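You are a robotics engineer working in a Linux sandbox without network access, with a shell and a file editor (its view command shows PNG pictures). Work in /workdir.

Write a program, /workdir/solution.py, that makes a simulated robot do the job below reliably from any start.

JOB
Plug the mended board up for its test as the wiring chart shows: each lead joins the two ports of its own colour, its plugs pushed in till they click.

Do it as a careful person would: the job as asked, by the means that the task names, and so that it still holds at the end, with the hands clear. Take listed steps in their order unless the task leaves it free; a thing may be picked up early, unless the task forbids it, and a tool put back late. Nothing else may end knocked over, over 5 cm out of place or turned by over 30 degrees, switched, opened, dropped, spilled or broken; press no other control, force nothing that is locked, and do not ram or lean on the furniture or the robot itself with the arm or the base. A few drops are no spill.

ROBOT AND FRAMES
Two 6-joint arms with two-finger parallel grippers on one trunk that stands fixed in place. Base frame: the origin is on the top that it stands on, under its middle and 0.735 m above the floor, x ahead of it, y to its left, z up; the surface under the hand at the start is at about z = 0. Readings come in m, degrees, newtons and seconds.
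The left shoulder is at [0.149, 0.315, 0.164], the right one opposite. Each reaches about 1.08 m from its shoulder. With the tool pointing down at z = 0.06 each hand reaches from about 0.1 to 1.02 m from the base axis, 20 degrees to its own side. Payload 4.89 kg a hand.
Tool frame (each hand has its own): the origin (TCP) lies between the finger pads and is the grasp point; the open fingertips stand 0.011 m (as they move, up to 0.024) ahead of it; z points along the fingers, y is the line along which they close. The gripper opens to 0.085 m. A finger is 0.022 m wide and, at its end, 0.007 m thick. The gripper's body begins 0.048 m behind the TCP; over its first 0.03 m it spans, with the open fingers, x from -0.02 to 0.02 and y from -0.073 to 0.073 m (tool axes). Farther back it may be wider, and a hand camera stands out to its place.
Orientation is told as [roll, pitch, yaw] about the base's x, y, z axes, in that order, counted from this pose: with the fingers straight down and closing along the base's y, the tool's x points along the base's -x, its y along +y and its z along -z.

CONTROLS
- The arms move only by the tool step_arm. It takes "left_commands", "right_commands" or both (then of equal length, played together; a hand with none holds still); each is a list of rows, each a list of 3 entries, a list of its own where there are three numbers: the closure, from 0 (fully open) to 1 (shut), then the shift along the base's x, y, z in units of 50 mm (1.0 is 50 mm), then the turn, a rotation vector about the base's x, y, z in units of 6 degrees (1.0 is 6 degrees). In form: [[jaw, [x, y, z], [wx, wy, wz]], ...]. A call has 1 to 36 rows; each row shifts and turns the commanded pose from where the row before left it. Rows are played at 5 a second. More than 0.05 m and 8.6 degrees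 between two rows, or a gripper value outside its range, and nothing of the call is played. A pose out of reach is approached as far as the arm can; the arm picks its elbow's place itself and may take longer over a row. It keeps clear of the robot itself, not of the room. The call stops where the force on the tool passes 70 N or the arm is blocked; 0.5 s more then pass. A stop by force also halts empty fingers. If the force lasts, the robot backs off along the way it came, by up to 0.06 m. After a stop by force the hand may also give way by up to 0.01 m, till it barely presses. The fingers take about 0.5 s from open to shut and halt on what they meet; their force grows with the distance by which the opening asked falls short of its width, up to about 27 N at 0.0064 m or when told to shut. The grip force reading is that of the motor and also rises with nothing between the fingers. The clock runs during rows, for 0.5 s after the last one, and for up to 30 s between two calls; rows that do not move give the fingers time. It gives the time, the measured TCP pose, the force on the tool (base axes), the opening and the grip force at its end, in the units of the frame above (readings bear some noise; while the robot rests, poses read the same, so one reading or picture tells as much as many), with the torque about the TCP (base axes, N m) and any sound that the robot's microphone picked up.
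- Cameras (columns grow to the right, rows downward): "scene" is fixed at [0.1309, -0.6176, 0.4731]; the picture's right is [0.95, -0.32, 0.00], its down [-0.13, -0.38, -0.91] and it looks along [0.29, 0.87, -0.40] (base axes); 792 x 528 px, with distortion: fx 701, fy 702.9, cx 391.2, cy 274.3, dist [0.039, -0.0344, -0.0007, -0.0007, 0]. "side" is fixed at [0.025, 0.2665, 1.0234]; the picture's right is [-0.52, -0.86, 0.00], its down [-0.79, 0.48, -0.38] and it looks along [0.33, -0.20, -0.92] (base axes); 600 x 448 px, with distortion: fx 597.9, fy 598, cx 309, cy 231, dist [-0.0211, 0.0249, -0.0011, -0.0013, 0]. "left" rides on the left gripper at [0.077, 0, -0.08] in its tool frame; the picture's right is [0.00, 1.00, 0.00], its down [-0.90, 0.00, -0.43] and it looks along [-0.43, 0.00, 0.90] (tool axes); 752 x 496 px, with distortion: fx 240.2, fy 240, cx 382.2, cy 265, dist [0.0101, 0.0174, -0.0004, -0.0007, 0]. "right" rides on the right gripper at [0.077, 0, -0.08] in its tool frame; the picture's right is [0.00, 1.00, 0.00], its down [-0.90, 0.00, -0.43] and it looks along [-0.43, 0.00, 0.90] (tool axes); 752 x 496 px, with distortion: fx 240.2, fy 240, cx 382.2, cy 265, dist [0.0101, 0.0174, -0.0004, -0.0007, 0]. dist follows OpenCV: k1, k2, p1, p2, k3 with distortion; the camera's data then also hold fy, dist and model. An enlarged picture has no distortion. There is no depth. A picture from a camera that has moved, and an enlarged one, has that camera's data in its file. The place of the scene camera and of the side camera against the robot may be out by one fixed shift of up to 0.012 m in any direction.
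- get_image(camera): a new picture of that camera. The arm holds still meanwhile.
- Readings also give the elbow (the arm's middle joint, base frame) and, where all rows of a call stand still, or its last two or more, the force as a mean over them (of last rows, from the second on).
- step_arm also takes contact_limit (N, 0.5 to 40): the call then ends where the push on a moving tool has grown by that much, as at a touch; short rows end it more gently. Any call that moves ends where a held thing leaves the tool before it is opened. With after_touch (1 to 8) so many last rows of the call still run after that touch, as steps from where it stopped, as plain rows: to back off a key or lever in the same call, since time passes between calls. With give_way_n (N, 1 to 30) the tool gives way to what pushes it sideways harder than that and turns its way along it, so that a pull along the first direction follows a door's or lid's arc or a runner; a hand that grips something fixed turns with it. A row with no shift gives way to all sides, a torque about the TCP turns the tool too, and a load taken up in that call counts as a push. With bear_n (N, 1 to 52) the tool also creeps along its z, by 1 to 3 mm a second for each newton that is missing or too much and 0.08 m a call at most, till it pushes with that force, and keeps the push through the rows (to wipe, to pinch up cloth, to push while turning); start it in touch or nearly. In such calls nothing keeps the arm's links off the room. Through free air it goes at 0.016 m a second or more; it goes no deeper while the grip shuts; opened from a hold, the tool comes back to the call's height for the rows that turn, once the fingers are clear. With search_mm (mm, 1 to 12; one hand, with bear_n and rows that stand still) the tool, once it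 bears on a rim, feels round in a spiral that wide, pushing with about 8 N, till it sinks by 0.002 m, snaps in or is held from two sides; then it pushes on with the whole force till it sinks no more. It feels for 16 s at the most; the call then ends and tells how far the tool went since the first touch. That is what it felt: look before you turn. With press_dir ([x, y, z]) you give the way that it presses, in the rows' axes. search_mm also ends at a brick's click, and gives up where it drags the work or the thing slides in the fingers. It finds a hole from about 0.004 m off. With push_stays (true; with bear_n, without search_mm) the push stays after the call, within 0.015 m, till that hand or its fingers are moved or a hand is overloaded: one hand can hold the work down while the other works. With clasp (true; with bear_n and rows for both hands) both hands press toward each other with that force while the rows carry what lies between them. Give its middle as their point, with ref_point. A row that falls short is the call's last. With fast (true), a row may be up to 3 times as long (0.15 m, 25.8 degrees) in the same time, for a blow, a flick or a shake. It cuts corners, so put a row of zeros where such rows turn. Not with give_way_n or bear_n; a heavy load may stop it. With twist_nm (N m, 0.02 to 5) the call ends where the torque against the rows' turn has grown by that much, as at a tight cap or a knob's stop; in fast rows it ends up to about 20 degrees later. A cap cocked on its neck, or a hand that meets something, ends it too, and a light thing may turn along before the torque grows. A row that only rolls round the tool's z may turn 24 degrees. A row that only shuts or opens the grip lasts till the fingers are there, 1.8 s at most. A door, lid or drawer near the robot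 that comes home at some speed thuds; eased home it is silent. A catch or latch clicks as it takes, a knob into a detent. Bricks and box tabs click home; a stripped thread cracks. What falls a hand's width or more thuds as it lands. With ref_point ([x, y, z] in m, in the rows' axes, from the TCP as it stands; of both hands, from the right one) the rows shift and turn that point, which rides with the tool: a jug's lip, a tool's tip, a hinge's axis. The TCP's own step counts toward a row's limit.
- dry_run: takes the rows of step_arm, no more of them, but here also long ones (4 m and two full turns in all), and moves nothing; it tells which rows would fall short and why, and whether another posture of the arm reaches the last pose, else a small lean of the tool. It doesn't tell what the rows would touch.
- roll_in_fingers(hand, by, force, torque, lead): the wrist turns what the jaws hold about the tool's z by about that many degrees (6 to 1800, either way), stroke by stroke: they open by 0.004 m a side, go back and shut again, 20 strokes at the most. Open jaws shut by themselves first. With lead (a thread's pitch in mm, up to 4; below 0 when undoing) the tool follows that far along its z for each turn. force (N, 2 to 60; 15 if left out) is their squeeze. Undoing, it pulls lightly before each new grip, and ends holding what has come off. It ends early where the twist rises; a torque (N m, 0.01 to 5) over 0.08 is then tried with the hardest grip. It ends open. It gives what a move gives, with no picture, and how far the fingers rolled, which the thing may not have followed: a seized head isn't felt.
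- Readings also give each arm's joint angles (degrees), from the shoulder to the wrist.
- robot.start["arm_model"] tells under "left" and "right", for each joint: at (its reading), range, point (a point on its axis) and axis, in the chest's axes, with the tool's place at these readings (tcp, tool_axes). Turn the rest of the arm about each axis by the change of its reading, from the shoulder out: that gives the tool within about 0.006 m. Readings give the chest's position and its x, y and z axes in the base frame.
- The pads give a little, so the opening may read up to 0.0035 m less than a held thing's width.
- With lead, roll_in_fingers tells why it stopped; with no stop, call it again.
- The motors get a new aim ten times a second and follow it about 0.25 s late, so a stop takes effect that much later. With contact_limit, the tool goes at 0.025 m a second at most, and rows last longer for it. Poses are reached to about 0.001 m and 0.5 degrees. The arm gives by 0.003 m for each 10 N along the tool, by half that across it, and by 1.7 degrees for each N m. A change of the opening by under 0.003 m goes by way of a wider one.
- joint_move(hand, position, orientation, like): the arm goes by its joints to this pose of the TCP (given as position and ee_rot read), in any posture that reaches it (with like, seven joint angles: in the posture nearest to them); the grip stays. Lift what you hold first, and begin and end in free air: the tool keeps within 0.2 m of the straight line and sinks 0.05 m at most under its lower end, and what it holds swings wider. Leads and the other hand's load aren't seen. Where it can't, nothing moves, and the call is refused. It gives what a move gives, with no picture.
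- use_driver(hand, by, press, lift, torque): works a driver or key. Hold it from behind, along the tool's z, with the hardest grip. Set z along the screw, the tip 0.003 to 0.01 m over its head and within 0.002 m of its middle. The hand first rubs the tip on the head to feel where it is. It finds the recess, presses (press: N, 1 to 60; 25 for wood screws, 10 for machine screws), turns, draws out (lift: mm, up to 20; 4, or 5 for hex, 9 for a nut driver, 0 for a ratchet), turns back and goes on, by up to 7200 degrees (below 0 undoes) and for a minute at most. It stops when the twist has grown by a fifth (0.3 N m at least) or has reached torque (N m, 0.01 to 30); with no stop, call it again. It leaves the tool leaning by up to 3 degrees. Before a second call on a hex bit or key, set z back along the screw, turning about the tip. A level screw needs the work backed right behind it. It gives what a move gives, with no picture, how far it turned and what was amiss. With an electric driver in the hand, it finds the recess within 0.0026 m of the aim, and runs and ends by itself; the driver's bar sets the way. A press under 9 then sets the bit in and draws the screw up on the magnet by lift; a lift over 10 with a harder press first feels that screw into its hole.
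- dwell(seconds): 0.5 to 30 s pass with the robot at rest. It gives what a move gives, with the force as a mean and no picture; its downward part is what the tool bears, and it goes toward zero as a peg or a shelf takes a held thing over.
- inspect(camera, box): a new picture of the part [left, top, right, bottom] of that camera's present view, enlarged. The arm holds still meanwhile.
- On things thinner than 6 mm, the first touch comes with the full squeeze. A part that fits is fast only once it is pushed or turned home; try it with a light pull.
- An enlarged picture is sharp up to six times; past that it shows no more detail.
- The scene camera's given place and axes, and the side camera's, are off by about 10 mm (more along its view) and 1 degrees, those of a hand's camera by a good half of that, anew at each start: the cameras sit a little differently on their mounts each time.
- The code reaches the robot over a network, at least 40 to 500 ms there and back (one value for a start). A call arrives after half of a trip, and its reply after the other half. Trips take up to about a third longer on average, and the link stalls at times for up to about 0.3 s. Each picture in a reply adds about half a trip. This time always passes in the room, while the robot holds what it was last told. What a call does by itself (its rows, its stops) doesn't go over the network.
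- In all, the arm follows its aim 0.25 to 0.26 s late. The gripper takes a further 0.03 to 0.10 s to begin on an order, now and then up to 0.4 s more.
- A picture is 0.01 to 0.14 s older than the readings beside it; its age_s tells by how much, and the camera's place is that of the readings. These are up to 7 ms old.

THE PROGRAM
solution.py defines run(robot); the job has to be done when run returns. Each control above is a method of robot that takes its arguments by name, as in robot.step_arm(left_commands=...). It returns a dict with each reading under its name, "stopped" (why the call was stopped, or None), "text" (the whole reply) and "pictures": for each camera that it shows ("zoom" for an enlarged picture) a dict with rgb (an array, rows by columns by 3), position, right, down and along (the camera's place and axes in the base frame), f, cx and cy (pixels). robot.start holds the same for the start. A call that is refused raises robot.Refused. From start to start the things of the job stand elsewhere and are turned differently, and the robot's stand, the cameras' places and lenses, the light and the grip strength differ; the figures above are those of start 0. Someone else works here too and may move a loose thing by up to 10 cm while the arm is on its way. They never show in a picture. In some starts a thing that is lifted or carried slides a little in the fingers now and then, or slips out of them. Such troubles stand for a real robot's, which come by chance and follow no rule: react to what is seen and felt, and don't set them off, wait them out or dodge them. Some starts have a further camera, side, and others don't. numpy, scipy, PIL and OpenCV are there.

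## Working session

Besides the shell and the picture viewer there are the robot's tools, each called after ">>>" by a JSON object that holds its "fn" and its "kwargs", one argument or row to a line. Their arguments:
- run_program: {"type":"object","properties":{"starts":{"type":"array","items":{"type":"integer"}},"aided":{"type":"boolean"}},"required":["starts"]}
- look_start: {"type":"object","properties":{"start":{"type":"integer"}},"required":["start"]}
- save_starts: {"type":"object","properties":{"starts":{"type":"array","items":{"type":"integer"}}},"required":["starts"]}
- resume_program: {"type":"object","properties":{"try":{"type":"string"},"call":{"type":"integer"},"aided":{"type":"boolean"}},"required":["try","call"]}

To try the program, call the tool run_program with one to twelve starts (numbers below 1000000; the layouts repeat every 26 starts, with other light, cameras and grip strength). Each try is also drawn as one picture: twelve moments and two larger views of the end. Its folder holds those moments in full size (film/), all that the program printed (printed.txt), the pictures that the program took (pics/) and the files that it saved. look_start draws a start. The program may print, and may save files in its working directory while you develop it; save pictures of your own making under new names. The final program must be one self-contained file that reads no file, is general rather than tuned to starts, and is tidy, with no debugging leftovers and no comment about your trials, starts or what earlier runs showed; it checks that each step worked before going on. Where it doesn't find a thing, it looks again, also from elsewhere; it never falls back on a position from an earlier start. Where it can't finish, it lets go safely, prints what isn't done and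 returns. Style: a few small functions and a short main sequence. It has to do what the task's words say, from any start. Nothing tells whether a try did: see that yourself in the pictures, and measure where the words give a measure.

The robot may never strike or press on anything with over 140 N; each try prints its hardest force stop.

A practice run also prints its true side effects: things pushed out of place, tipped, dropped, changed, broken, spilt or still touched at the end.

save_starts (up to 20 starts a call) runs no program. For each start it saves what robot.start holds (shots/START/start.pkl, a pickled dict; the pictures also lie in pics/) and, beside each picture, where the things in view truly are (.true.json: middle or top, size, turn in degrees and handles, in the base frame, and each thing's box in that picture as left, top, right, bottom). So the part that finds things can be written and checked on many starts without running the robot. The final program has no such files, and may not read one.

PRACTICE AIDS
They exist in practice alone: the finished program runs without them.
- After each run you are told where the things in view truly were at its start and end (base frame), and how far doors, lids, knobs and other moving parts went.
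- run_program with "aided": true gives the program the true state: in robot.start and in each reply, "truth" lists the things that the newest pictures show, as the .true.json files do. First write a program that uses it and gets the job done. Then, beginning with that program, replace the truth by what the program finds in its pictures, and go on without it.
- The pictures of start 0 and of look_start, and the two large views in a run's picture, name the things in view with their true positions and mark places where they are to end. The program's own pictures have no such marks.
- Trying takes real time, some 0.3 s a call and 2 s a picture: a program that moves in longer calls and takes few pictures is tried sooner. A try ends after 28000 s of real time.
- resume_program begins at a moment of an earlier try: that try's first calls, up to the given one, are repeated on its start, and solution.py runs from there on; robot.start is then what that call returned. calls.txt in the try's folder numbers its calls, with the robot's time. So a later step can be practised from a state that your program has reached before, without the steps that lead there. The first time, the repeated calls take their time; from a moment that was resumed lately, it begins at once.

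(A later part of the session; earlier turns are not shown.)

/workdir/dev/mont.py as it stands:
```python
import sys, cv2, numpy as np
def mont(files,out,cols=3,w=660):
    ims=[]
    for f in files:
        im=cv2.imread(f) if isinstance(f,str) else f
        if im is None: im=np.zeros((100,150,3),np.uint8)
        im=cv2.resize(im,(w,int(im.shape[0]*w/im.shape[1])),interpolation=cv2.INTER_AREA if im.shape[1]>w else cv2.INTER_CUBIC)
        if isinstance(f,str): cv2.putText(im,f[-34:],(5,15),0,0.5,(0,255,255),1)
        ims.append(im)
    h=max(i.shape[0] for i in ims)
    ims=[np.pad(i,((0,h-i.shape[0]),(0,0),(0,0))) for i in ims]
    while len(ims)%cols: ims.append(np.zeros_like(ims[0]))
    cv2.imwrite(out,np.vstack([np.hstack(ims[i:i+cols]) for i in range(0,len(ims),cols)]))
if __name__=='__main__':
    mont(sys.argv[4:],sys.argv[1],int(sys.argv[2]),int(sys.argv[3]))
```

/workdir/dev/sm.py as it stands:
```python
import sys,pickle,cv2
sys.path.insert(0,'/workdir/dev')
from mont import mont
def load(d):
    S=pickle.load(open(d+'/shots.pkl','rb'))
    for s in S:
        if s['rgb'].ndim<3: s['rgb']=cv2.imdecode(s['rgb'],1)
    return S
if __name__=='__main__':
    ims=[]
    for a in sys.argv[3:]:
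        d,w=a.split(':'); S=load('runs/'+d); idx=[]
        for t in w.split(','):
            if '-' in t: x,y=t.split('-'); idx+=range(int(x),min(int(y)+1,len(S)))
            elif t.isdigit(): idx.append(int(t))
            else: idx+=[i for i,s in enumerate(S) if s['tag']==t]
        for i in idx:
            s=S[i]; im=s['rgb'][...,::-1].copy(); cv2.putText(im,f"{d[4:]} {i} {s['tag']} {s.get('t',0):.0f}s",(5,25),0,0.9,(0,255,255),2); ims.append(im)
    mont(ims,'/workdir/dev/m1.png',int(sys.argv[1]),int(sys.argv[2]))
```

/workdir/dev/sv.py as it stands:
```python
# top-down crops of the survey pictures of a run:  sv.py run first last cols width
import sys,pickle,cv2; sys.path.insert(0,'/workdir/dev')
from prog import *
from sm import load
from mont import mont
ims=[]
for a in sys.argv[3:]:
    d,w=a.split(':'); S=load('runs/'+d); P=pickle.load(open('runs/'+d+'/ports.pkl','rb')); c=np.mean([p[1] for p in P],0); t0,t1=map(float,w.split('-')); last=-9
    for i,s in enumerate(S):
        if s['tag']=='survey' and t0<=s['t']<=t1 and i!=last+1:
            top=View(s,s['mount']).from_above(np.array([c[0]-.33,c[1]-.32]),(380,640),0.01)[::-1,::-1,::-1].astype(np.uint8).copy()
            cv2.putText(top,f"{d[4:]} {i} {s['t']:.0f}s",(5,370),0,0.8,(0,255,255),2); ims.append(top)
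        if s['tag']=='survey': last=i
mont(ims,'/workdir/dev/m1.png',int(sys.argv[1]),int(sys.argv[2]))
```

>>> {"fn": "run_program", "kwargs": {
  "starts": [24,2,3,5,6,7,8,9,10,12,13,15],
  "aided": true
}}

```text
start 24: the program ran to its end; ended at 378 s after 229 calls; force stops 0; side effects: none; picture: runs/018_start24/film.png
truly, at the start (base frame, m): blue lead middle [0.25, 0.174, 0.003]; blue plug middle [0.352, 0.201, 0.006], turned -109.0 degrees; blue plug middle [0.335, 0.152, 0.006], turned -109.0 degrees; green lead middle [0.215, 0.307, 0.003]; green plug middle [0.289, 0.375, 0.006], turned -62.0 degrees; green plug middle [0.313, 0.329, 0.006], turned -63.0 degrees; yellow lead middle [0.255, -0.072, 0.003]; yellow plug middle [0.353, -0.046, 0.006], turned -90.0 degrees; yellow plug middle [0.353, -0.098, 0.006], turned -90.0 degrees; red lead middle [0.186, 0.208, 0.003]; red plug middle [0.267, 0.243, 0.006], turned -84.0 degrees; red plug middle [0.291, 0.229, 0.006], turned -73.0 degrees; burnt stator middle [0.235, 0.715, 0.019], turned -90.0 degrees; new copper stator middle [0.41, 0.715, 0.019], turned -90.0 degrees; wiring chart middle [0.596, 0.155, 0.133], turned -89.0 degrees; red scrap tray middle [0.32, 0.595, 0.014], turned -90.0 degrees
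truly, at the end (base frame, m): blue lead middle [0.312, 0.339, 0.02]; blue plug middle [0.379, 0.425, 0.032], turned -90.0 degrees; blue plug middle [0.379, 0.236, 0.032], turned -91.0 degrees; green lead middle [0.286, 0.256, 0.017]; green plug middle [0.379, 0.32, 0.032], turned -90.0 degrees; green plug middle [0.379, 0.192, 0.032], turned -90.0 degrees; yellow lead middle [0.285, 0.084, 0.017]; yellow plug middle [0.379, 0.148, 0.032], turned -89.0 degrees; yellow plug middle [0.379, 0.02, 0.032], turned -91.0 degrees; red lead middle [0.336, 0.0, 0.027]; red plug middle [0.379, -0.085, 0.032], turned -90.0 degrees; red plug middle [0.379, 0.104, 0.032], turned -90.0 degrees; wiring chart middle [0.596, 0.155, 0.133], turned -89.0 degrees; white block capacitor middle [0.325, -0.32, 0.018], turned -90.0 degrees; power board leaflet middle [0.549, -0.49, 0.133], turned -90.0 degrees; blue relay middle [0.325, -0.25, 0.014], turned -90.0 degrees
All four leads are plugged in.

start 2: the program ran to its end; ended at 336 s after 221 calls; force stops 0; side effects: none; picture: runs/018_start2/film.png
truly, at the start (base frame, m): blue lead middle [0.283, 0.191, 0.003]; blue plug middle [0.38, 0.22, 0.006], turned -88.0 degrees; blue plug middle [0.382, 0.168, 0.006], turned -88.0 degrees; green lead middle [0.267, 0.429, 0.003]; green plug middle [0.367, 0.412, 0.006], turned -115.0 degrees; green plug middle [0.345, 0.365, 0.006], turned -115.0 degrees; yellow lead middle [0.238, 0.05, 0.003]; yellow plug middle [0.339, 0.06, 0.006], turned -99.0 degrees; yellow plug middle [0.33, 0.009, 0.006], turned -99.0 degrees; red lead middle [0.249, 0.334, 0.003]; red plug middle [0.345, 0.302, 0.006], turned -124.0 degrees; red plug middle [0.317, 0.259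, 0.006], turned -124.0 degrees; red scrap tray middle [0.37, 0.645, 0.014], turned -90.0 degrees; blue relay middle [0.375, -0.2, 0.014], turned -90.0 degrees; round buzzer middle [0.32, -0.2, 0.011], turned -90.0 degrees; wiring chart middle [0.646, 0.252, 0.133], turned -89.0 degrees
truly, at the end (base frame, m): blue lead middle [0.363, 0.396, 0.03]; blue plug middle [0.429, 0.286, 0.032], turned -90.0 degrees; blue plug middle [0.429, 0.475, 0.033], turned -90.0 degrees; green lead middle [0.336, 0.306, 0.016]; green plug middle [0.429, 0.37, 0.032], turned -90.0 degrees; green plug middle [0.429, 0.242, 0.032], turned -90.0 degrees; yellow lead middle [0.336, 0.134, 0.017]; yellow plug middle [0.429, 0.198, 0.032], turned -90.0 degrees; yellow plug middle [0.429, 0.07, 0.033], turned -90.0 degrees; red lead middle [0.356, 0.059, 0.03]; red plug middle [0.429, -0.035, 0.032], turned -90.0 degrees; red plug middle [0.429, 0.154, 0.032], turned -89.0 degrees; wiring chart middle [0.646, 0.252, 0.133], turned -89.0 degrees; white block capacitor middle [0.375, -0.27, 0.018], turned -90.0 degrees; power board leaflet middle [0.599, -0.44, 0.133], turned -90.0 degrees; finned heat sink middle [0.265, -0.255, 0.02], turned -90.0 degrees
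All four leads are plugged in.

start 3: the program ran to its end; ended at 738 s after 471 calls; force stops 1, the hardest at 70 N; side effects: none; picture: runs/018_start3/film.png
truly, at the start (base frame, m): blue lead middle [0.27, 0.128, 0.003]; blue plug middle [0.368, 0.168, 0.006], turned -94.0 degrees; blue plug middle [0.364, 0.116, 0.006], turned -94.0 degrees; green lead middle [0.259, 0.382, 0.003]; green plug middle [0.359, 0.397, 0.006], turned -96.0 degrees; green plug middle [0.353, 0.346, 0.006], turned -96.0 degrees; yellow lead middle [0.26, -0.111, 0.003]; yellow plug middle [0.331, -0.039, 0.006], turned -60.0 degrees; yellow plug middle [0.357, -0.084, 0.006], turned -60.0 degrees; red lead middle [0.207, 0.249, 0.003]; red plug middle [0.302, 0.212, 0.006], turned -126.0 degrees; red plug middle [0.271, 0.17, 0.006], turned -126.0 degrees; red scrap tray middle [0.32, 0.595, 0.014], turned -90.0 degrees; new copper stator middle [0.41, 0.715, 0.019], turned -90.0 degrees; wiring chart middle [0.593, 0.17, 0.133], turned -90.0 degrees; burnt stator middle [0.235, 0.715, 0.019], turned -90.0 degrees
truly, at the end (base frame, m): blue lead middle [0.314, 0.338, 0.019]; blue plug middle [0.379, 0.425, 0.032], turned -90.0 degrees; blue plug middle [0.379, 0.236, 0.032], turned -90.0 degrees; green lead middle [0.287, 0.256, 0.015]; green plug middle [0.379, 0.32, 0.032], turned -90.0 degrees; green plug middle [0.379, 0.192, 0.032], turned -90.0 degrees; yellow lead middle [0.286, 0.085, 0.016]; yellow plug middle [0.379, 0.148, 0.032], turned -90.0 degrees; yellow plug middle [0.379, 0.02, 0.032], turned -90.0 degrees; red lead middle [0.261, 0.157, 0.011]; red plug middle [0.379, 0.104, 0.032], turned -90.0 degrees; red plug middle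 [0.185, 0.067, 0.006], turned 167.0 degrees; wiring chart middle [0.593, 0.17, 0.133], turned -90.0 degrees; white block capacitor middle [0.325, -0.32, 0.018], turned -90.0 degrees; power board leaflet middle [0.549, -0.49, 0.133], turned -90.0 degrees; blue relay middle [0.325, -0.25, 0.014], turned -90.0 degrees
Not done: not plugged in at both ends: red.

start 5: the program ran to its end; ended at 445 s after 223 calls; force stops 0; side effects: none; picture: runs/018_start5/film.png
truly, at the start (base frame, m): blue lead middle [0.274, 0.069, 0.003]; blue plug middle [0.37, 0.112, 0.006], turned -78.0 degrees; blue plug middle [0.369, 0.064, 0.006], turned -74.0 degrees; green lead middle [0.234, 0.319, 0.004]; green plug middle [0.325, 0.352, 0.006], turned -86.0 degrees; green plug middle [0.336, 0.307, 0.006], turned -86.0 degrees; yellow lead middle [0.303, -0.022, 0.003]; yellow plug middle [0.401, -0.002, 0.006], turned -95.0 degrees; yellow plug middle [0.4, -0.051, 0.006], turned -95.0 degrees; red lead middle [0.291, 0.258, 0.003]; red plug middle [0.391, 0.259, 0.006], turned -106.0 degrees; red plug middle [0.38, 0.208, 0.006], turned -105.0 degrees; red scrap tray middle [0.37, 0.595, 0.014], turned -90.0 degrees; wiring chart middle [0.645, 0.166, 0.133], turned -88.0 degrees; new copper stator middle [0.46, 0.715, 0.019], turned -90.0 degrees; burnt stator middle [0.285, 0.715, 0.019], turned -90.0 degrees
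truly, at the end (base frame, m): blue lead middle [0.36, 0.34, 0.031]; blue plug middle [0.429, 0.236, 0.032], turned -90.0 degrees; blue plug middle [0.429, 0.425, 0.032], turned -90.0 degrees; green lead middle [0.336, 0.256, 0.016]; green plug middle [0.429, 0.32, 0.032], turned -90.0 degrees; green plug middle [0.429, 0.192, 0.032], turned -90.0 degrees; yellow lead middle [0.336, 0.084, 0.016]; yellow plug middle [0.429, 0.148, 0.032], turned -90.0 degrees; yellow plug middle [0.429, 0.02, 0.032], turned -90.0 degrees; red lead middle [0.356, 0.01, 0.027]; red plug middle [0.429, -0.085, 0.032], turned -90.0 degrees; red plug middle [0.429, 0.104, 0.032], turned -89.0 degrees; wiring chart middle [0.645, 0.166, 0.133], turned -88.0 degrees; white block capacitor middle [0.375, -0.32, 0.018], turned -90.0 degrees; finned heat sink middle [0.265, -0.305, 0.02], turned -90.0 degrees; blue parts carrier middle [0.32, -0.285, 0.005], turned -90.0 degrees
All four leads are plugged in.

start 6: the program ran to its end; ended at 366 s after 231 calls; force stops 0; side effects: none; picture: runs/018_start6/film.png
truly, at the start (base frame, m): blue lead middle [0.264, 0.053, 0.003]; blue plug middle [0.35, 0.106, 0.006], turned -73.0 degrees; blue plug middle [0.365, 0.056, 0.006], turned -73.0 degrees; green lead middle [0.263, 0.368, 0.003]; green plug middle [0.354, 0.409, 0.006], turned -80.0 degrees; green plug middle [0.364, 0.359, 0.006], turned -85.0 degrees; yellow lead middle [0.216, -0.066, 0.003]; yellow plug middle [0.309, -0.025, 0.006], turned -81.0 degrees; yellow plug middle [0.317, -0.076, 0.006], turned -81.0 degrees; red lead middle [0.193, 0.254, 0.003]; red plug middle [0.28, 0.294, 0.006], turned -82.0 degrees; red plug middle [0.297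, 0.255, 0.006], turned -81.0 degrees; wiring chart middle [0.6, 0.162, 0.133], turned -89.0 degrees; new copper stator middle [0.41, 0.715, 0.019], turned -90.0 degrees; red scrap tray middle [0.32, 0.595, 0.014], turned -90.0 degrees; burnt stator middle [0.235, 0.715, 0.019], turned -90.0 degrees
truly, at the end (base frame, m): blue lead middle [0.305, 0.333, 0.032]; blue plug middle [0.379, 0.236, 0.032], turned -90.0 degrees; blue plug middle [0.379, 0.425, 0.033], turned -90.0 degrees; green lead middle [0.286, 0.255, 0.016]; green plug middle [0.379, 0.32, 0.032], turned -90.0 degrees; green plug middle [0.379, 0.192, 0.032], turned -90.0 degrees; yellow lead middle [0.286, 0.084, 0.017]; yellow plug middle [0.379, 0.148, 0.032], turned -89.0 degrees; yellow plug middle [0.379, 0.02, 0.032], turned -90.0 degrees; red lead middle [0.306, 0.01, 0.03]; red plug middle [0.379, -0.085, 0.032], turned -90.0 degrees; red plug middle [0.379, 0.104, 0.032], turned -89.0 degrees; wiring chart middle [0.6, 0.162, 0.133], turned -89.0 degrees; white block capacitor middle [0.325, -0.32, 0.018], turned -90.0 degrees; power board leaflet middle [0.549, -0.49, 0.133], turned -90.0 degrees; finned heat sink middle [0.215, -0.305, 0.02], turned -90.0 degrees
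All four leads are plugged in.

start 7: the program ran to its end; ended at 362 s after 227 calls; force stops 0; side effects: none; picture: runs/018_start7/film.png
truly, at the start (base frame, m): blue lead middle [0.267, 0.067, 0.003]; blue plug middle [0.368, 0.062, 0.006], turned -108.0 degrees; blue plug middle [0.352, 0.013, 0.006], turned -108.0 degrees; green lead middle [0.259, 0.382, 0.003]; green plug middle [0.333, 0.451, 0.006], turned -62.0 degrees; green plug middle [0.357, 0.404, 0.006], turned -62.0 degrees; yellow lead middle [0.174, -0.015, 0.003]; yellow plug middle [0.269, 0.019, 0.006], turned -85.0 degrees; yellow plug middle [0.273, -0.032, 0.006], turned -85.0 degrees; red lead middle [0.193, 0.19, 0.003]; red plug middle [0.274, 0.251, 0.006], turned -68.0 degrees; red plug middle [0.294, 0.203, 0.006], turned -68.0 degrees; new copper stator middle [0.41, 0.715, 0.019], turned -90.0 degrees; wiring chart middle [0.593, 0.17, 0.133], turned -90.0 degrees; red scrap tray middle [0.32, 0.595, 0.014], turned -90.0 degrees; blower motor leaflet middle [0.584, 0.88, 0.133], turned -90.0 degrees
truly, at the end (base frame, m): blue lead middle [0.305, 0.333, 0.032]; blue plug middle [0.379, 0.236, 0.032], turned -90.0 degrees; blue plug middle [0.379, 0.425, 0.032], turned -90.0 degrees; green lead middle [0.286, 0.256, 0.016]; green plug middle [0.379, 0.32, 0.032], turned -90.0 degrees; green plug middle [0.379, 0.192, 0.032], turned -90.0 degrees; yellow lead middle [0.286, 0.084, 0.016]; yellow plug middle [0.379, 0.148, 0.032], turned -90.0 degrees; yellow plug middle [0.379, 0.02, 0.032], turned -90.0 degrees; red lead middle [0.305, 0.009, 0.03]; red plug middle [0.379, -0.085, 0.032], turned -90.0 degrees; red plug middle [0.379, 0.104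, 0.032], turned -89.0 degrees; wiring chart middle [0.593, 0.17, 0.133], turned -90.0 degrees; white block capacitor middle [0.325, -0.32, 0.018], turned -90.0 degrees; power board leaflet middle [0.549, -0.49, 0.133], turned -90.0 degrees; finned heat sink middle [0.215, -0.305, 0.02], turned -90.0 degrees
All four leads are plugged in.

start 8: the program ran to its end; ended at 360 s after 218 calls; force stops 0; side effects: none; picture: runs/018_start8/film.png
truly, at the start (base frame, m): blue lead middle [0.215, 0.103, 0.003]; blue plug middle [0.313, 0.129, 0.006], turned -90.0 degrees; blue plug middle [0.313, 0.077, 0.006], turned -90.0 degrees; green lead middle [0.26, 0.441, 0.003]; green plug middle [0.361, 0.446, 0.006], turned -103.0 degrees; green plug middle [0.35, 0.395, 0.006], turned -103.0 degrees; yellow lead middle [0.196, -0.032, 0.003]; yellow plug middle [0.287, 0.013, 0.006], turned -78.0 degrees; yellow plug middle [0.297, -0.038, 0.006], turned -78.0 degrees; red lead middle [0.249, 0.198, 0.003]; red plug middle [0.346, 0.227, 0.006], turned -88.0 degrees; red plug middle [0.348, 0.175, 0.006], turned -88.0 degrees; wiring chart middle [0.598, 0.147, 0.133], turned -89.0 degrees; red scrap tray middle [0.32, 0.595, 0.014], turned -90.0 degrees; new copper stator middle [0.41, 0.715, 0.019], turned -90.0 degrees; burnt stator middle [0.235, 0.715, 0.019], turned -90.0 degrees
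truly, at the end (base frame, m): blue lead middle [0.306, 0.334, 0.032]; blue plug middle [0.379, 0.236, 0.032], turned -90.0 degrees; blue plug middle [0.379, 0.425, 0.032], turned -90.0 degrees; green lead middle [0.286, 0.255, 0.016]; green plug middle [0.379, 0.32, 0.032], turned -90.0 degrees; green plug middle [0.379, 0.192, 0.032], turned -90.0 degrees; yellow lead middle [0.286, 0.084, 0.017]; yellow plug middle [0.379, 0.148, 0.032], turned -89.0 degrees; yellow plug middle [0.379, 0.02, 0.032], turned -90.0 degrees; red lead middle [0.306, 0.01, 0.029]; red plug middle [0.379, -0.085, 0.032], turned -90.0 degrees; red plug middle [0.379, 0.104, 0.032], turned -90.0 degrees; wiring chart middle [0.598, 0.147, 0.133], turned -89.0 degrees; white block capacitor middle [0.325, -0.32, 0.018], turned -90.0 degrees; power board leaflet middle [0.549, -0.49, 0.133], turned -90.0 degrees; finned heat sink middle [0.215, -0.305, 0.02], turned -90.0 degrees
All four leads are plugged in.

start 9: the program ran to its end; ended at 433 s after 282 calls; force stops 0; side effects: none; picture: runs/018_start9/film.png
truly, at the start (base frame, m): blue lead middle [0.249, 0.098, 0.003]; blue plug middle [0.338, 0.147, 0.006], turned -76.0 degrees; blue plug middle [0.35, 0.096, 0.006], turned -76.0 degrees; green lead middle [0.307, 0.468, 0.003]; green plug middle [0.405, 0.443, 0.006], turned -119.0 degrees; green plug middle [0.38, 0.398, 0.006], turned -119.0 degrees; yellow lead middle [0.246, -0.027, 0.003]; yellow plug middle [0.332, 0.026, 0.006], turned -74.0 degrees; yellow plug middle [0.347, -0.024, 0.006], turned -74.0 degrees; red lead middle [0.233, 0.204, 0.003]; red plug middle [0.314, 0.265, 0.006], turned -68.0 degrees; red plug middle [0.334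, 0.217, 0.006], turned -68.0 degrees; red scrap tray middle [0.37, 0.645, 0.014], turned -90.0 degrees; new copper stator middle [0.46, 0.765, 0.019], turned -90.0 degrees; burnt stator middle [0.285, 0.765, 0.019], turned -90.0 degrees; blue relay middle [0.375, -0.2, 0.014], turned -90.0 degrees
truly, at the end (base frame, m): blue lead middle [0.358, 0.387, 0.031]; blue plug middle [0.429, 0.286, 0.032], turned -90.0 degrees; blue plug middle [0.429, 0.475, 0.032], turned -90.0 degrees; green lead middle [0.336, 0.306, 0.017]; green plug middle [0.429, 0.37, 0.032], turned -90.0 degrees; green plug middle [0.429, 0.242, 0.032], turned -90.0 degrees; yellow lead middle [0.336, 0.134, 0.017]; yellow plug middle [0.429, 0.198, 0.032], turned -89.0 degrees; yellow plug middle [0.429, 0.07, 0.032], turned -90.0 degrees; red lead middle [0.343, 0.061, 0.019]; red plug middle [0.429, 0.154, 0.032], turned -90.0 degrees; red plug middle [0.429, -0.035, 0.032], turned -90.0 degrees; wiring chart middle [0.642, 0.239, 0.133], turned -90.0 degrees; white block capacitor middle [0.375, -0.27, 0.018], turned -90.0 degrees; power board leaflet middle [0.599, -0.44, 0.133], turned -90.0 degrees; finned heat sink middle [0.265, -0.255, 0.02], turned -90.0 degrees
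All four leads are plugged in.

start 10: the program ran to its end; ended at 345 s after 218 calls; force stops 0; side effects: none; picture: runs/018_start10/film.png
truly, at the start (base frame, m): blue lead middle [0.263, 0.126, 0.003]; blue plug middle [0.361, 0.152, 0.006], turned -90.0 degrees; blue plug middle [0.361, 0.1, 0.006], turned -90.0 degrees; green lead middle [0.246, 0.392, 0.003]; green plug middle [0.341, 0.424, 0.006], turned -87.0 degrees; green plug middle [0.344, 0.372, 0.006], turned -87.0 degrees; yellow lead middle [0.22, 0.013, 0.003]; yellow plug middle [0.321, 0.022, 0.006], turned -100.0 degrees; yellow plug middle [0.312, -0.029, 0.006], turned -100.0 degrees; red lead middle [0.227, 0.248, 0.003]; red plug middle [0.325, 0.223, 0.006], turned -119.0 degrees; red plug middle [0.3, 0.178, 0.006], turned -119.0 degrees; wiring chart middle [0.593, 0.17, 0.133], turned -90.0 degrees; new copper stator middle [0.41, 0.715, 0.019], turned -90.0 degrees; red scrap tray middle [0.32, 0.595, 0.014], turned -90.0 degrees; burnt stator middle [0.235, 0.715, 0.019], turned -90.0 degrees
truly, at the end (base frame, m): blue lead middle [0.307, 0.335, 0.03]; blue plug middle [0.379, 0.236, 0.032], turned -90.0 degrees; blue plug middle [0.379, 0.425, 0.032], turned -90.0 degrees; green lead middle [0.286, 0.255, 0.016]; green plug middle [0.379, 0.32, 0.032], turned -90.0 degrees; green plug middle [0.379, 0.192, 0.032], turned -90.0 degrees; yellow lead middle [0.286, 0.084, 0.016]; yellow plug middle [0.379, 0.148, 0.032], turned -90.0 degrees; yellow plug middle [0.379, 0.02, 0.032], turned -90.0 degrees; red lead middle [0.306, 0.01, 0.03]; red plug middle [0.379, -0.085, 0.032], turned -90.0 degrees; red plug middle [0.379, 0.104, 0.032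], turned -90.0 degrees; wiring chart middle [0.593, 0.17, 0.133], turned -90.0 degrees; power board leaflet middle [0.549, -0.49, 0.133], turned -90.0 degrees; white block capacitor middle [0.325, -0.32, 0.018], turned -90.0 degrees; finned heat sink middle [0.215, -0.305, 0.02], turned -90.0 degrees
All four leads are plugged in.

start 12: the program ran to its end; ended at 822 s after 512 calls; force stops 0; side effects: none; picture: runs/018_start12/film.png
truly, at the start (base frame, m): blue lead middle [0.25, 0.039, 0.003]; blue plug middle [0.342, 0.082, 0.006], turned -80.0 degrees; blue plug middle [0.351, 0.031, 0.006], turned -80.0 degrees; green lead middle [0.253, 0.339, 0.003]; green plug middle [0.35, 0.365, 0.006], turned -90.0 degrees; green plug middle [0.35, 0.313, 0.006], turned -90.0 degrees; yellow lead middle [0.245, -0.044, 0.003]; yellow plug middle [0.345, -0.053, 0.006], turned -110.0 degrees; yellow plug middle [0.327, -0.102, 0.006], turned -110.0 degrees; red lead middle [0.256, 0.154, 0.003]; red plug middle [0.334, 0.22, 0.006], turned -65.0 degrees; red plug middle [0.356, 0.173, 0.006], turned -65.0 degrees; wiring chart middle [0.589, 0.16, 0.133], turned -90.0 degrees; red scrap tray middle [0.32, 0.595, 0.014], turned -90.0 degrees; new copper stator middle [0.41, 0.715, 0.019], turned -90.0 degrees; burnt stator middle [0.235, 0.715, 0.019], turned -90.0 degrees
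truly, at the end (base frame, m): blue lead middle [0.308, 0.336, 0.029]; blue plug middle [0.379, 0.236, 0.032], turned -90.0 degrees; blue plug middle [0.379, 0.425, 0.032], turned -90.0 degrees; green lead middle [0.287, 0.255, 0.014]; green plug middle [0.379, 0.32, 0.032], turned -90.0 degrees; green plug middle [0.379, 0.192, 0.032], turned -90.0 degrees; yellow lead middle [0.286, 0.084, 0.017]; yellow plug middle [0.379, 0.148, 0.032], turned -90.0 degrees; yellow plug middle [0.379, 0.02, 0.032], turned -90.0 degrees; red lead middle [0.163, 0.139, 0.004]; red plug middle [0.281, 0.091, 0.007], turned -121.0 degrees; red plug middle [0.107, 0.026, 0.006], turned 176.0 degrees; wiring chart middle [0.589, 0.16, 0.133], turned -90.0 degrees; white block capacitor middle [0.325, -0.32, 0.018], turned -90.0 degrees; power board leaflet middle [0.549, -0.49, 0.133], turned -90.0 degrees; blue relay middle [0.325, -0.25, 0.014], turned -90.0 degrees
Not done: not plugged in at both ends: red.

start 13: the program ran to its end; ended at 359 s after 218 calls; force stops 0; side effects: none; picture: runs/018_start13/film.png
truly, at the start (base frame, m): blue lead middle [0.236, 0.136, 0.003]; blue plug middle [0.336, 0.141, 0.006], turned -102.0 degrees; blue plug middle [0.326, 0.091, 0.006], turned -102.0 degrees; green lead middle [0.242, 0.387, 0.003]; green plug middle [0.337, 0.421, 0.006], turned -86.0 degrees; green plug middle [0.341, 0.369, 0.006], turned -86.0 degrees; yellow lead middle [0.251, -0.017, 0.003]; yellow plug middle [0.35, 0.006, 0.006], turned -92.0 degrees; yellow plug middle [0.348, -0.046, 0.006], turned -92.0 degrees; red lead middle [0.281, 0.279, 0.003]; red plug middle [0.375, 0.316, 0.006], turned -83.0 degrees; red plug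 middle [0.381, 0.265, 0.006], turned -83.0 degrees; wiring chart middle [0.646, 0.156, 0.133], turned -89.0 degrees; red scrap tray middle [0.37, 0.595, 0.014], turned -90.0 degrees; burnt stator middle [0.285, 0.715, 0.019], turned -90.0 degrees; new copper stator middle [0.46, 0.715, 0.019], turned -90.0 degrees
truly, at the end (base frame, m): blue lead middle [0.362, 0.347, 0.029]; blue plug middle [0.429, 0.236, 0.032], turned -90.0 degrees; blue plug middle [0.429, 0.425, 0.032], turned -90.0 degrees; green lead middle [0.336, 0.256, 0.017]; green plug middle [0.429, 0.32, 0.032], turned -90.0 degrees; green plug middle [0.429, 0.192, 0.032], turned -90.0 degrees; yellow lead middle [0.336, 0.084, 0.016]; yellow plug middle [0.429, 0.148, 0.032], turned -90.0 degrees; yellow plug middle [0.429, 0.02, 0.032], turned -90.0 degrees; red lead middle [0.356, 0.01, 0.028]; red plug middle [0.429, -0.085, 0.032], turned -90.0 degrees; red plug middle [0.429, 0.104, 0.032], turned -90.0 degrees; wiring chart middle [0.646, 0.156, 0.133], turned -89.0 degrees; white block capacitor middle [0.375, -0.32, 0.018], turned -90.0 degrees; finned heat sink middle [0.265, -0.305, 0.02], turned -90.0 degrees; blue parts carrier middle [0.32, -0.285, 0.005], turned -90.0 degrees
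All four leads are plugged in.

start 15: the program ran to its end; ended at 386 s after 223 calls; force stops 0; side effects: none; picture: runs/018_start15/film.png
truly, at the start (base frame, m): blue lead middle [0.235, 0.053, 0.003]; blue plug middle [0.309, 0.123, 0.006], turned -61.0 degrees; blue plug middle [0.334, 0.077, 0.006], turned -61.0 degrees; green lead middle [0.229, 0.287, 0.003]; green plug middle [0.31, 0.348, 0.006], turned -67.0 degrees; green plug middle [0.329, 0.299, 0.006], turned -69.0 degrees; yellow lead middle [0.183, -0.037, 0.003]; yellow plug middle [0.281, -0.01, 0.006], turned -90.0 degrees; yellow plug middle [0.281, -0.062, 0.006], turned -90.0 degrees; red lead middle [0.257, 0.215, 0.003]; red plug middle [0.35, 0.254, 0.006], turned -84.0 degrees; red plug middle [0.357, 0.203, 0.006], turned -82.0 degrees; wiring chart middle [0.6, 0.162, 0.133], turned -91.0 degrees; red scrap tray middle [0.32, 0.595, 0.014], turned -90.0 degrees; new copper stator middle [0.41, 0.715, 0.019], turned -90.0 degrees; burnt stator middle [0.235, 0.715, 0.019], turned -90.0 degrees
truly, at the end (base frame, m): blue lead middle [0.306, 0.334, 0.032]; blue plug middle [0.379, 0.236, 0.032], turned -90.0 degrees; blue plug middle [0.379, 0.425, 0.032], turned -90.0 degrees; green lead middle [0.286, 0.256, 0.016]; green plug middle [0.379, 0.32, 0.032], turned -90.0 degrees; green plug middle [0.379, 0.192, 0.032], turned -90.0 degrees; yellow lead middle [0.286, 0.084, 0.017]; yellow plug middle [0.379, 0.148, 0.032], turned -90.0 degrees; yellow plug middle [0.379, 0.02, 0.032], turned -90.0 degrees; red lead middle [0.335, 0.0, 0.027]; red plug middle [0.379, -0.085, 0.032], turned -90.0 degrees; red plug middle [0.379, 0.104, 0.032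], turned -90.0 degrees; wiring chart middle [0.6, 0.162, 0.133], turned -91.0 degrees; power board leaflet middle [0.549, -0.49, 0.133], turned -90.0 degrees; white block capacitor middle [0.325, -0.32, 0.018], turned -90.0 degrees; finned heat sink middle [0.215, -0.305, 0.02], turned -90.0 degrees
All four leads are plugged in.
```

```bash
cd /workdir && python3 dev/sum.py 018 && python3 dev/sv.py 6 320 018_start3:0-560
```

```text
018_start2  b!stop b Y. Y. R. R. G. G. B(-5,0,27)<n10,p-20>!fail@255 B. B.++++++++
018_start3  b^ r Y^. Y. R. R(4,4,27)!stop!miss@211 R(4,0,27)!stop!miss@230 R(-2,4,27)!stop!miss@253 R(-5,0,27)!stop!miss@272 R(4,4,27)!stop!miss@291 R(-2,0,27)!stop!miss@310 R(-16,0,27)!stop!miss@332 R(-5,4,27)!stop!miss@351 R(-10,0,27)!stop!miss@371 R(-16,4,27)!stop!miss@390 R(-2,4,27)!stop!miss@413 R(-10,0,27)!stop!miss@432 G^. G. B(4,0,34)^ B^<n10,p7> B[yaw-188]. NONE None+++++++ NONE None+++++++ NONE None+++++++ NONE None+++++++ NONE None+++++++ NONE None+++++++
018_start5  b b Y. Y. R^. R. g!stop G. G. B. B.++++++++
018_start6  b b Y. Y. r[lean25]!stop R!stop!miss@180 R(-10,4,34). R. G. G. B. B.++++++++
018_start7  b^!stop Y. Y. r R. R. g G. G.!nosnap. B. B.++++++++
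018_start8  b b r!stop Y. Y. R. R<n10,p-8> G. G. B. B.++++++++
018_start9  b b!stop r!stop Y. Y. b(-5,0,27) R(4,4,27)!stop!miss@192 R(4,0,27)!stop!miss@207 R(-16,0,34)^ R^. R. G. G. B. B.++++++++
018_start10  b b r Y. Y. R. R. G. G. B. B.++++++++
018_start12  b b r!stop Y. Y. R(-16,4,27)!stop!miss@182 R(4,0,27)!stop!miss@198 R(-10,0,27)!stop!miss@213 R(-16,4,34)^ R<n7,p-18>!fail@287 R!tip!miss@313 R(-2,4,34)!tip!miss@336 R(-10,0,34)[yaw-158]!reach!reach!tip!miss@363 R(-5,4,34)[yaw-144]!reach!reach!tip!miss@389 R(-2,0,34)!tip!miss@413 R(4,4,34)!tip!miss@435 R(-16,0,27)[yaw-144]!reach!reach!tip!miss@460 R(-10,4,34)[yaw-140]!reach!reach!tip!miss@486 G^. G. B(-2,0,27)^<n8,p-11>!fail@589!stop B(-5,4,34)^. B[yaw-128]!miss@657 B(-2,4,34)[yaw-128]. NONE None+ None+++++ NONE None+ None+++++ NONE None+ None+++++ NONE None+ None+++++ NONE None+ None+++++ NONE None+ None+++++
018_start13  b b Y. Y. b R. R. G. G. B. B<n10,p-11>++++++++
018_start15  b b Y. Y. R^. R[yaw-134]. g G. G. B. B.++++++++
018_start24  b^ Y. Y. r(-5,0,27) R^. R[yaw-142]. g[lean25] G. G. B. B[yaw-139].++++++++
```

View /workdir/dev/m1.png

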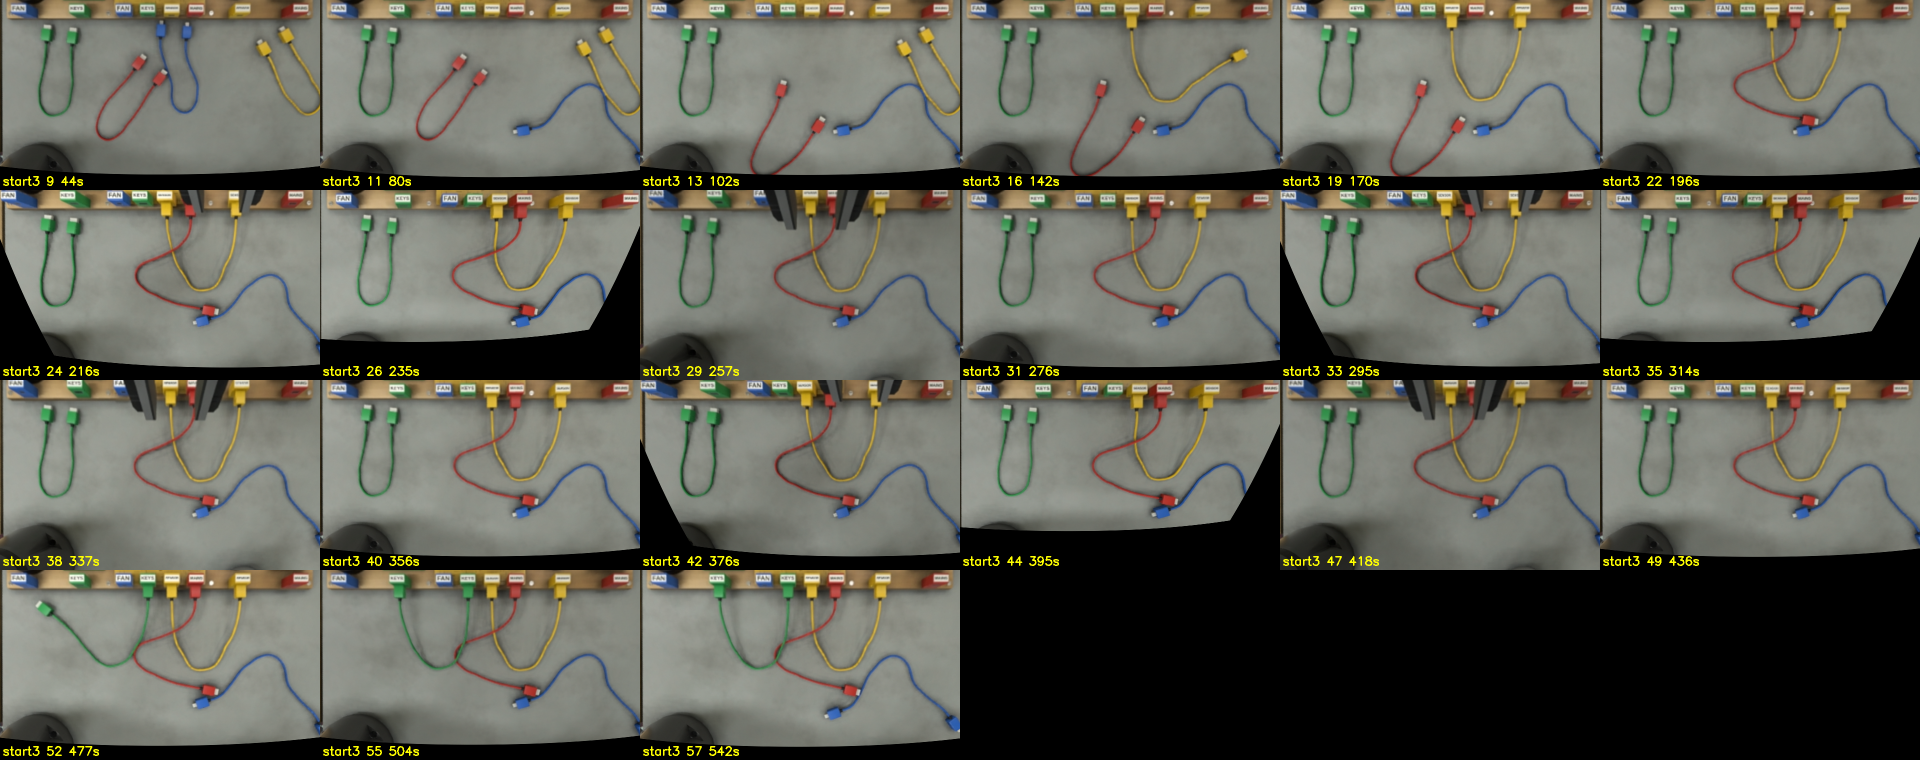

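```bash
cd /workdir && python3 dev/sv.py 6 320 018_start12:0-345 018_start9:0-300 && cp dev/m1.png dev/m2.png && python3 - <<'E'
import pickle
for r in ('018_start12','018_start9','018_start6','018_start3'):
    S=pickle.load(open(f'runs/{r}/shots.pkl','rb'))
    print(r,[(i,int(s['t'])) for i,s in enumerate(S) if s['tag'] in('take','measure_hold') and 150<s['t']<400])
E
grep -v shot runs/018_start12/log.txt | awk '/next_step t=2[5-6]/,/next_step t=33/' | cut -c1-250 | head -70
```

```text
018_start12 [(20, 157), (22, 172), (24, 188), (26, 203), (29, 222), (31, 256), (32, 267), (34, 296), (36, 319), (39, 346), (41, 372), (43, 398)]
018_start9 [(22, 163), (24, 183), (26, 198), (28, 212), (30, 244), (31, 271), (33, 285), (34, 298), (36, 312), (37, 323), (39, 337), (40, 349), (42, 362), (43, 373), (45, 388)]
018_start6 [(22, 169), (24, 187), (25, 198), (27, 212), (28, 226), (30, 241), (31, 252), (33, 266), (34, 279), (36, 296), (37, 308), (39, 322), (40, 337)]
018_start3 [(18, 159), (20, 173), (21, 184), (23, 200), (25, 218), (28, 241), (30, 260), (32, 279), (34, 298), (37, 320), (39, 340), (41, 359), (43, 378)]
next_step t=252.6 r(0.337,0.220,12|1.31) -> [0.3777 0.1045 0.0325] [0.0s]
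    mv 256.0 l 7 [0.3957 0.2212 0.1095] [-0.2, 0.0, -0.3] 0.0457 [-0.6, -0.6, -0.2]
choose_grip t=256.0 r(0.337,0.221,14|1.31) (-5, 0, 0, 34) true ('r', [0.336, 0.22, 0.011], 193.0, 90) [0.1s]
choose_pose t=256.0 (array([0.3319, 0.2197, 0.0255]), array([14.5,  0. ,  0. ])) [0.0s]
    mv 258.0 l 3 [0.3308 0.2204 0.0694] [14.7, 0.1, -0.2] 0.0341 [-0.3, -0.5, -0.4]
    mv 260.5 l 5 [0.3315 0.2203 0.0243] [14.6, 0.2, -0.2] 0.0341 [0.4, 0.8, 0.9]
    mv 262.6 l 7 [0.3313 0.2203 0.0244] [14.6, 0.2, -0.1] 0.0192 [-0.3, 1.3, -1.0]
    mv 263.9 l 3 [0.3309 0.2201 0.0762] [14.6, 0.2, -0.1] 0.0192 [-0.2, -0.2, -0.3]
take t=263.9 Hold(offset=array([ 0.0055,  0.    , -0.0184]), lean=np.float64(0.0)) [0.2s]
parking_spot t=263.9 [0.3387 0.2205 0.006 ] [0.1s]
    mv 265.8 l 6 [0.3323 0.1042 0.0748] [0.0, -0.4, -0.3] 0.0192 [-0.7, 0.8, -0.3]
    mv 267.1 l 3 [0.3523 0.1045 0.0517] [0.1, -0.2, -0.2] 0.0192 [0.1, 0.6, 0.6]
held_pose t=267.1 [  5.4   0.7 -11.7] -17.7 n=7 true (array([  4.7,  -0.5, -13.7]), (179.0, 90)) [0.3s]
    mv 269.2 l 4 [0.3644 0.104  0.0457] [0.1, 15.3, 0.0] 0.0192 [0.2, -0.3, -0.8]
    mv 287.3 l 3 [0.3747 0.108  0.0498] [-0.3, 17.0, -0.1] 0.0121 [-5.3, -10.5, -2.4] the left tool went since the first touch: [0.0015, 0.0045, 0.0039]
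plug_in t=287.3 FAILED Hold(offset=array([ 0.0054,  0.0007, -0.0117]), lean=np.float64(15.655878195050356)) [0.4s]
    mv 288.4 l 2 [0.377  0.1112 0.0774] [0.2, 16.6, 0.4] 0.0121 [-0.4, 0.6, -0.4]
    mv 289.9 l 3 [0.3761 0.1113 0.0769] [0.2, 16.6, 0.4] 0.0459 [-0.4, -0.1, 0.1]
    mv 291.1 l 3 [0.3762 0.1113 0.1284] [0.2, 16.5, 0.4] 0.0459 [-0.4, -0.3, -0.3]
    mv 293.2 l 7 [0.351  0.1742 0.2714] [0.2, 9.4, 0.4] 0.0459 [0.4, -0.1, 0.6]
survey t=293.2 b(0.172,0.090,6|1.30) b(0.167,0.030,0|1.25) g(0.350,0.314,0|1.25) g(0.349,0.364,-3|1.22) r(0.295,0.064,-50|1.19) r(0.131,0.126,-154|1.12) [1.1s]
next_step t=293.2 r(0.295,0.064,-50|1.19) -> [0.3777 0.1045 0.0325] [0.0s]
    mv 296.9 l 8 [0.3574 0.0668 0.1117] [0.3, -0.3, 0.6] 0.0459 [-0.1, 0.3, 0.0]
choose_grip t=296.9 r(0.295,0.066,-50|1.09) (-5, 0, 0, 34) true ('r', [0.295, 0.066, 0.01], 219.0, 87) [0.1s]
choose_pose t=296.9 (array([0.292 , 0.0703, 0.0255]), array([-49.5,   0. ,   0. ])) [0.0s]
    mv 299.9 l 8 [0.2937 0.0737 0.0717] [-49.3, -0.5, 0.6] 0.034 [0.4, -0.1, -0.1]
    mv 302.4 l 5 [0.294  0.0737 0.0272] [-49.2, -0.4, 0.5] 0.034 [-0.2, -0.6, -0.3]
    mv 304.6 l 7 [0.2941 0.0737 0.0273] [-49.2, -0.5, 0.5] 0.0121 [0.1, -0.8, 0.7]
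    mv 305.9 l 3 [0.2941 0.0738 0.0754] [-49.2, -0.4, 0.5] 0.0121 [0.1, -0.7, -0.4]
    mv 308.0 l 7 [0.2845 0.0651 0.0749] [-49.0, -0.8, 42.3] 0.0121 [0.6, 0.0, -1.3]
    mv 310.3 l 4 [0.2847 0.0657 0.0347] [-49.0, -0.8, 42.2] 0.0121 [0.4, 0.2, -0.5]
tip_over t=310.3 None [0.0s]
    mv 312.1 l 3 [0.2848 0.0658 0.0342] [-49.0, -0.5, 42.4] 0.0341 [0.1, 0.0, -0.2]
    mv 313.4 l 3 [0.2851 0.0658 0.0833] [-49.1, -0.6, 42.4] 0.0341 [-0.4, 0.3, -0.2]
take t=313.4 None [0.2s]
    mv 316.5 l 12 [0.3192 0.0503 0.2194] [0.3, 10.1, -0.3] 0.0341 [-0.3, -0.1, -0.1]
survey t=316.5 b(0.167,0.030,1|1.31) b(0.172,0.090,6|1.31) r(0.132,0.128,-158|1.28) r(0.296,0.075,-48|1.27) g(0.350,0.317,8|1.18) g(0.350,0.370,10|1.17) [1.1s]
next_step t=316.5 r(0.296,0.075,-48|1.27) -> [0.3777 0.1045 0.0325] [0.0s]
    mv 319.7 l 6 [0.3565 0.0753 0.1098] [0.3, 0.1, -0.1] 0.0341 [0.1, -0.1, 0.2]
choose_grip t=319.7 r(0.296,0.075,-46|1.27) (-2, 0, 4, 34) true ('r', [0.296, 0.075, 0.011], 134.0, 90) [0.0s]
choose_pose t=319.7 (array([0.2951, 0.0762, 0.0295]), array([-46.5,   0. ,   0. ])) [0.0s]
    mv 322.5 l 7 [0.2948 0.0768 0.0741] [-46.4, -0.2, -0.2] 0.0341 [0.4, 0.1, 0.5]
    mv 325.0 l 5 [0.2953 0.0769 0.0283] [-46.3, -0.2, -0.3] 0.0341 [-0.6, -0.6, 0.0]
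    mv 327.8 l 7 [0.2953 0.0769 0.0284] [-46.3, 0.1, 0.1] 0.0121 [0.1, 0.0, 0.1]
    mv 329.1 l 3 [0.2949 0.0772 0.0771] [-46.3, 0.2, 0.1] 0.0121 [-0.6, -0.1, 0.0]
    mv 331.3 l 7 [0.2868 0.0674 0.0756] [-46.4, -0.1, 41.8] 0.0121 [-0.1, 0.2, -0.2]
    mv 333.5 l 5 [0.2868 0.0688 0.0361] [-46.4, -0.1, 41.8] 0.0121 [0.6, -0.3, -0.3]
tip_over t=333.5 None [0.0s]
    mv 335.0 l 3 [0.2869 0.0687 0.0362] [-46.4, -0.1, 41.8] 0.0342 [0.7, 0.1, -0.3]
    mv 336.3 l 3 [0.2869 0.0679 0.0864] [-46.5, -0.1, 41.7] 0.0342 [0.1, -0.1, -0.6]
take t=336.3 None [0.2s]
    mv 339.4 l 12 [0.3685 0.2909 0.2201] [0.0, 9.8, -0.4] 0.0342 [-0.8, 0.1, -0.6]
    mv 343.1 l 8 [0.2686 0.1399 0.2505] [0.0, 9.8, -0.3] 0.0342 [0.0, -0.7, -0.1]
survey t=343.1 g(0.350,0.314,1|1.32) b(0.173,0.090,6|1.31) b(0.167,0.029,0|1.29) g(0.350,0.366,1|1.29) r(0.298,0.075,-45|1.24) r(0.133,0.127,-154|1.16) [2.2s]
next_step t=343.1 r(0.133,0.127,-154|1.16) -> [0.3777 0.1045 0.0325] [0.0s]
    mv 346.4 l 7 [0.192  0.1268 0.1107] [0.1, 0.1, -0.4] 0.0342 [0.0, 0.0, 0.2]
choose_grip t=346.4 r(0.134,0.129,-158|1.11) (-10, 0, 0, 34) true ('r', [0.134, 0.127, 0.009], 2.0, 90) [0.1s]
choose_pose t=346.4 (array([0.1433, 0.133 , 0.0255]), array([-158.,    0.,    0.])) [0.0s]
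    mv 352.4 l 23 [0.1422 0.1339 0.0714] [-158.3, -0.1, -0.3] 0.0342 [-0.1, 0.0, 0.5]
    mv 354.8 l 5 [0.1419 0.1347 0.0264] [-158.1, -0.2, -0.3] 0.0342 [0.6, 0.7, -0.1]
    mv 357.4 l 7 [0.1423 0.1346 0.0263] [-158.1, -0.2, -0.3] 0.0121 [0.1, 0.6, -0.4]
    mv 358.6 l 3 [0.1424 0.1336 0.0763] [-158.1, -0.2, -0.3] 0.0121 [0.8, 0.8, -0.3]
    mv 359.9 l 7 [0.1414 0.1376 0.0759] [-158.1, 0.0, 14.9] 0.0121 [0.7, -0.1, -0.1] left hand out of reach, approached as far as the arm can: row 3 (row 3: the arm would meet the robot's body; s
    mv 360.8 l 5 [0.1414 0.1377 0.0758] [-158.1, 0.0, 14.8] 0.0121 [1.2, 0.5, 0.4] left hand out of reach, approached as far as the arm can: row 1 (row 1: the arm would meet the robot's body; s
tip_over t=360.8 None [0.0s]
    mv 362.3 l 3 [0.1414 0.1377 0.0758] [-158.1, 0.0, 14.8] 0.034 [0.0, 1.1, -1.0]
    mv 363.5 l 3 [0.1404 0.1378 0.1259] [-158.1, 0.0, 14.8] 0.034 [-0.4, 1.0, -0.8]
take t=363.5 None [0.2s]
    mv 369.2 l 25 [0.2674 0.1398 0.2502] [0.2, 10.0, 0.2] 0.034 [1.1, -0.1, 0.2]
survey t=369.2 b(0.172,0.090,6|1.31) b(0.167,0.030,0|1.27) g(0.349,0.312,-3|1.20) r(0.126,0.113,-144|1.17) g(0.351,0.368,6|1.17) r(0.301,0.077,-38|1.13) [1.0s]
```

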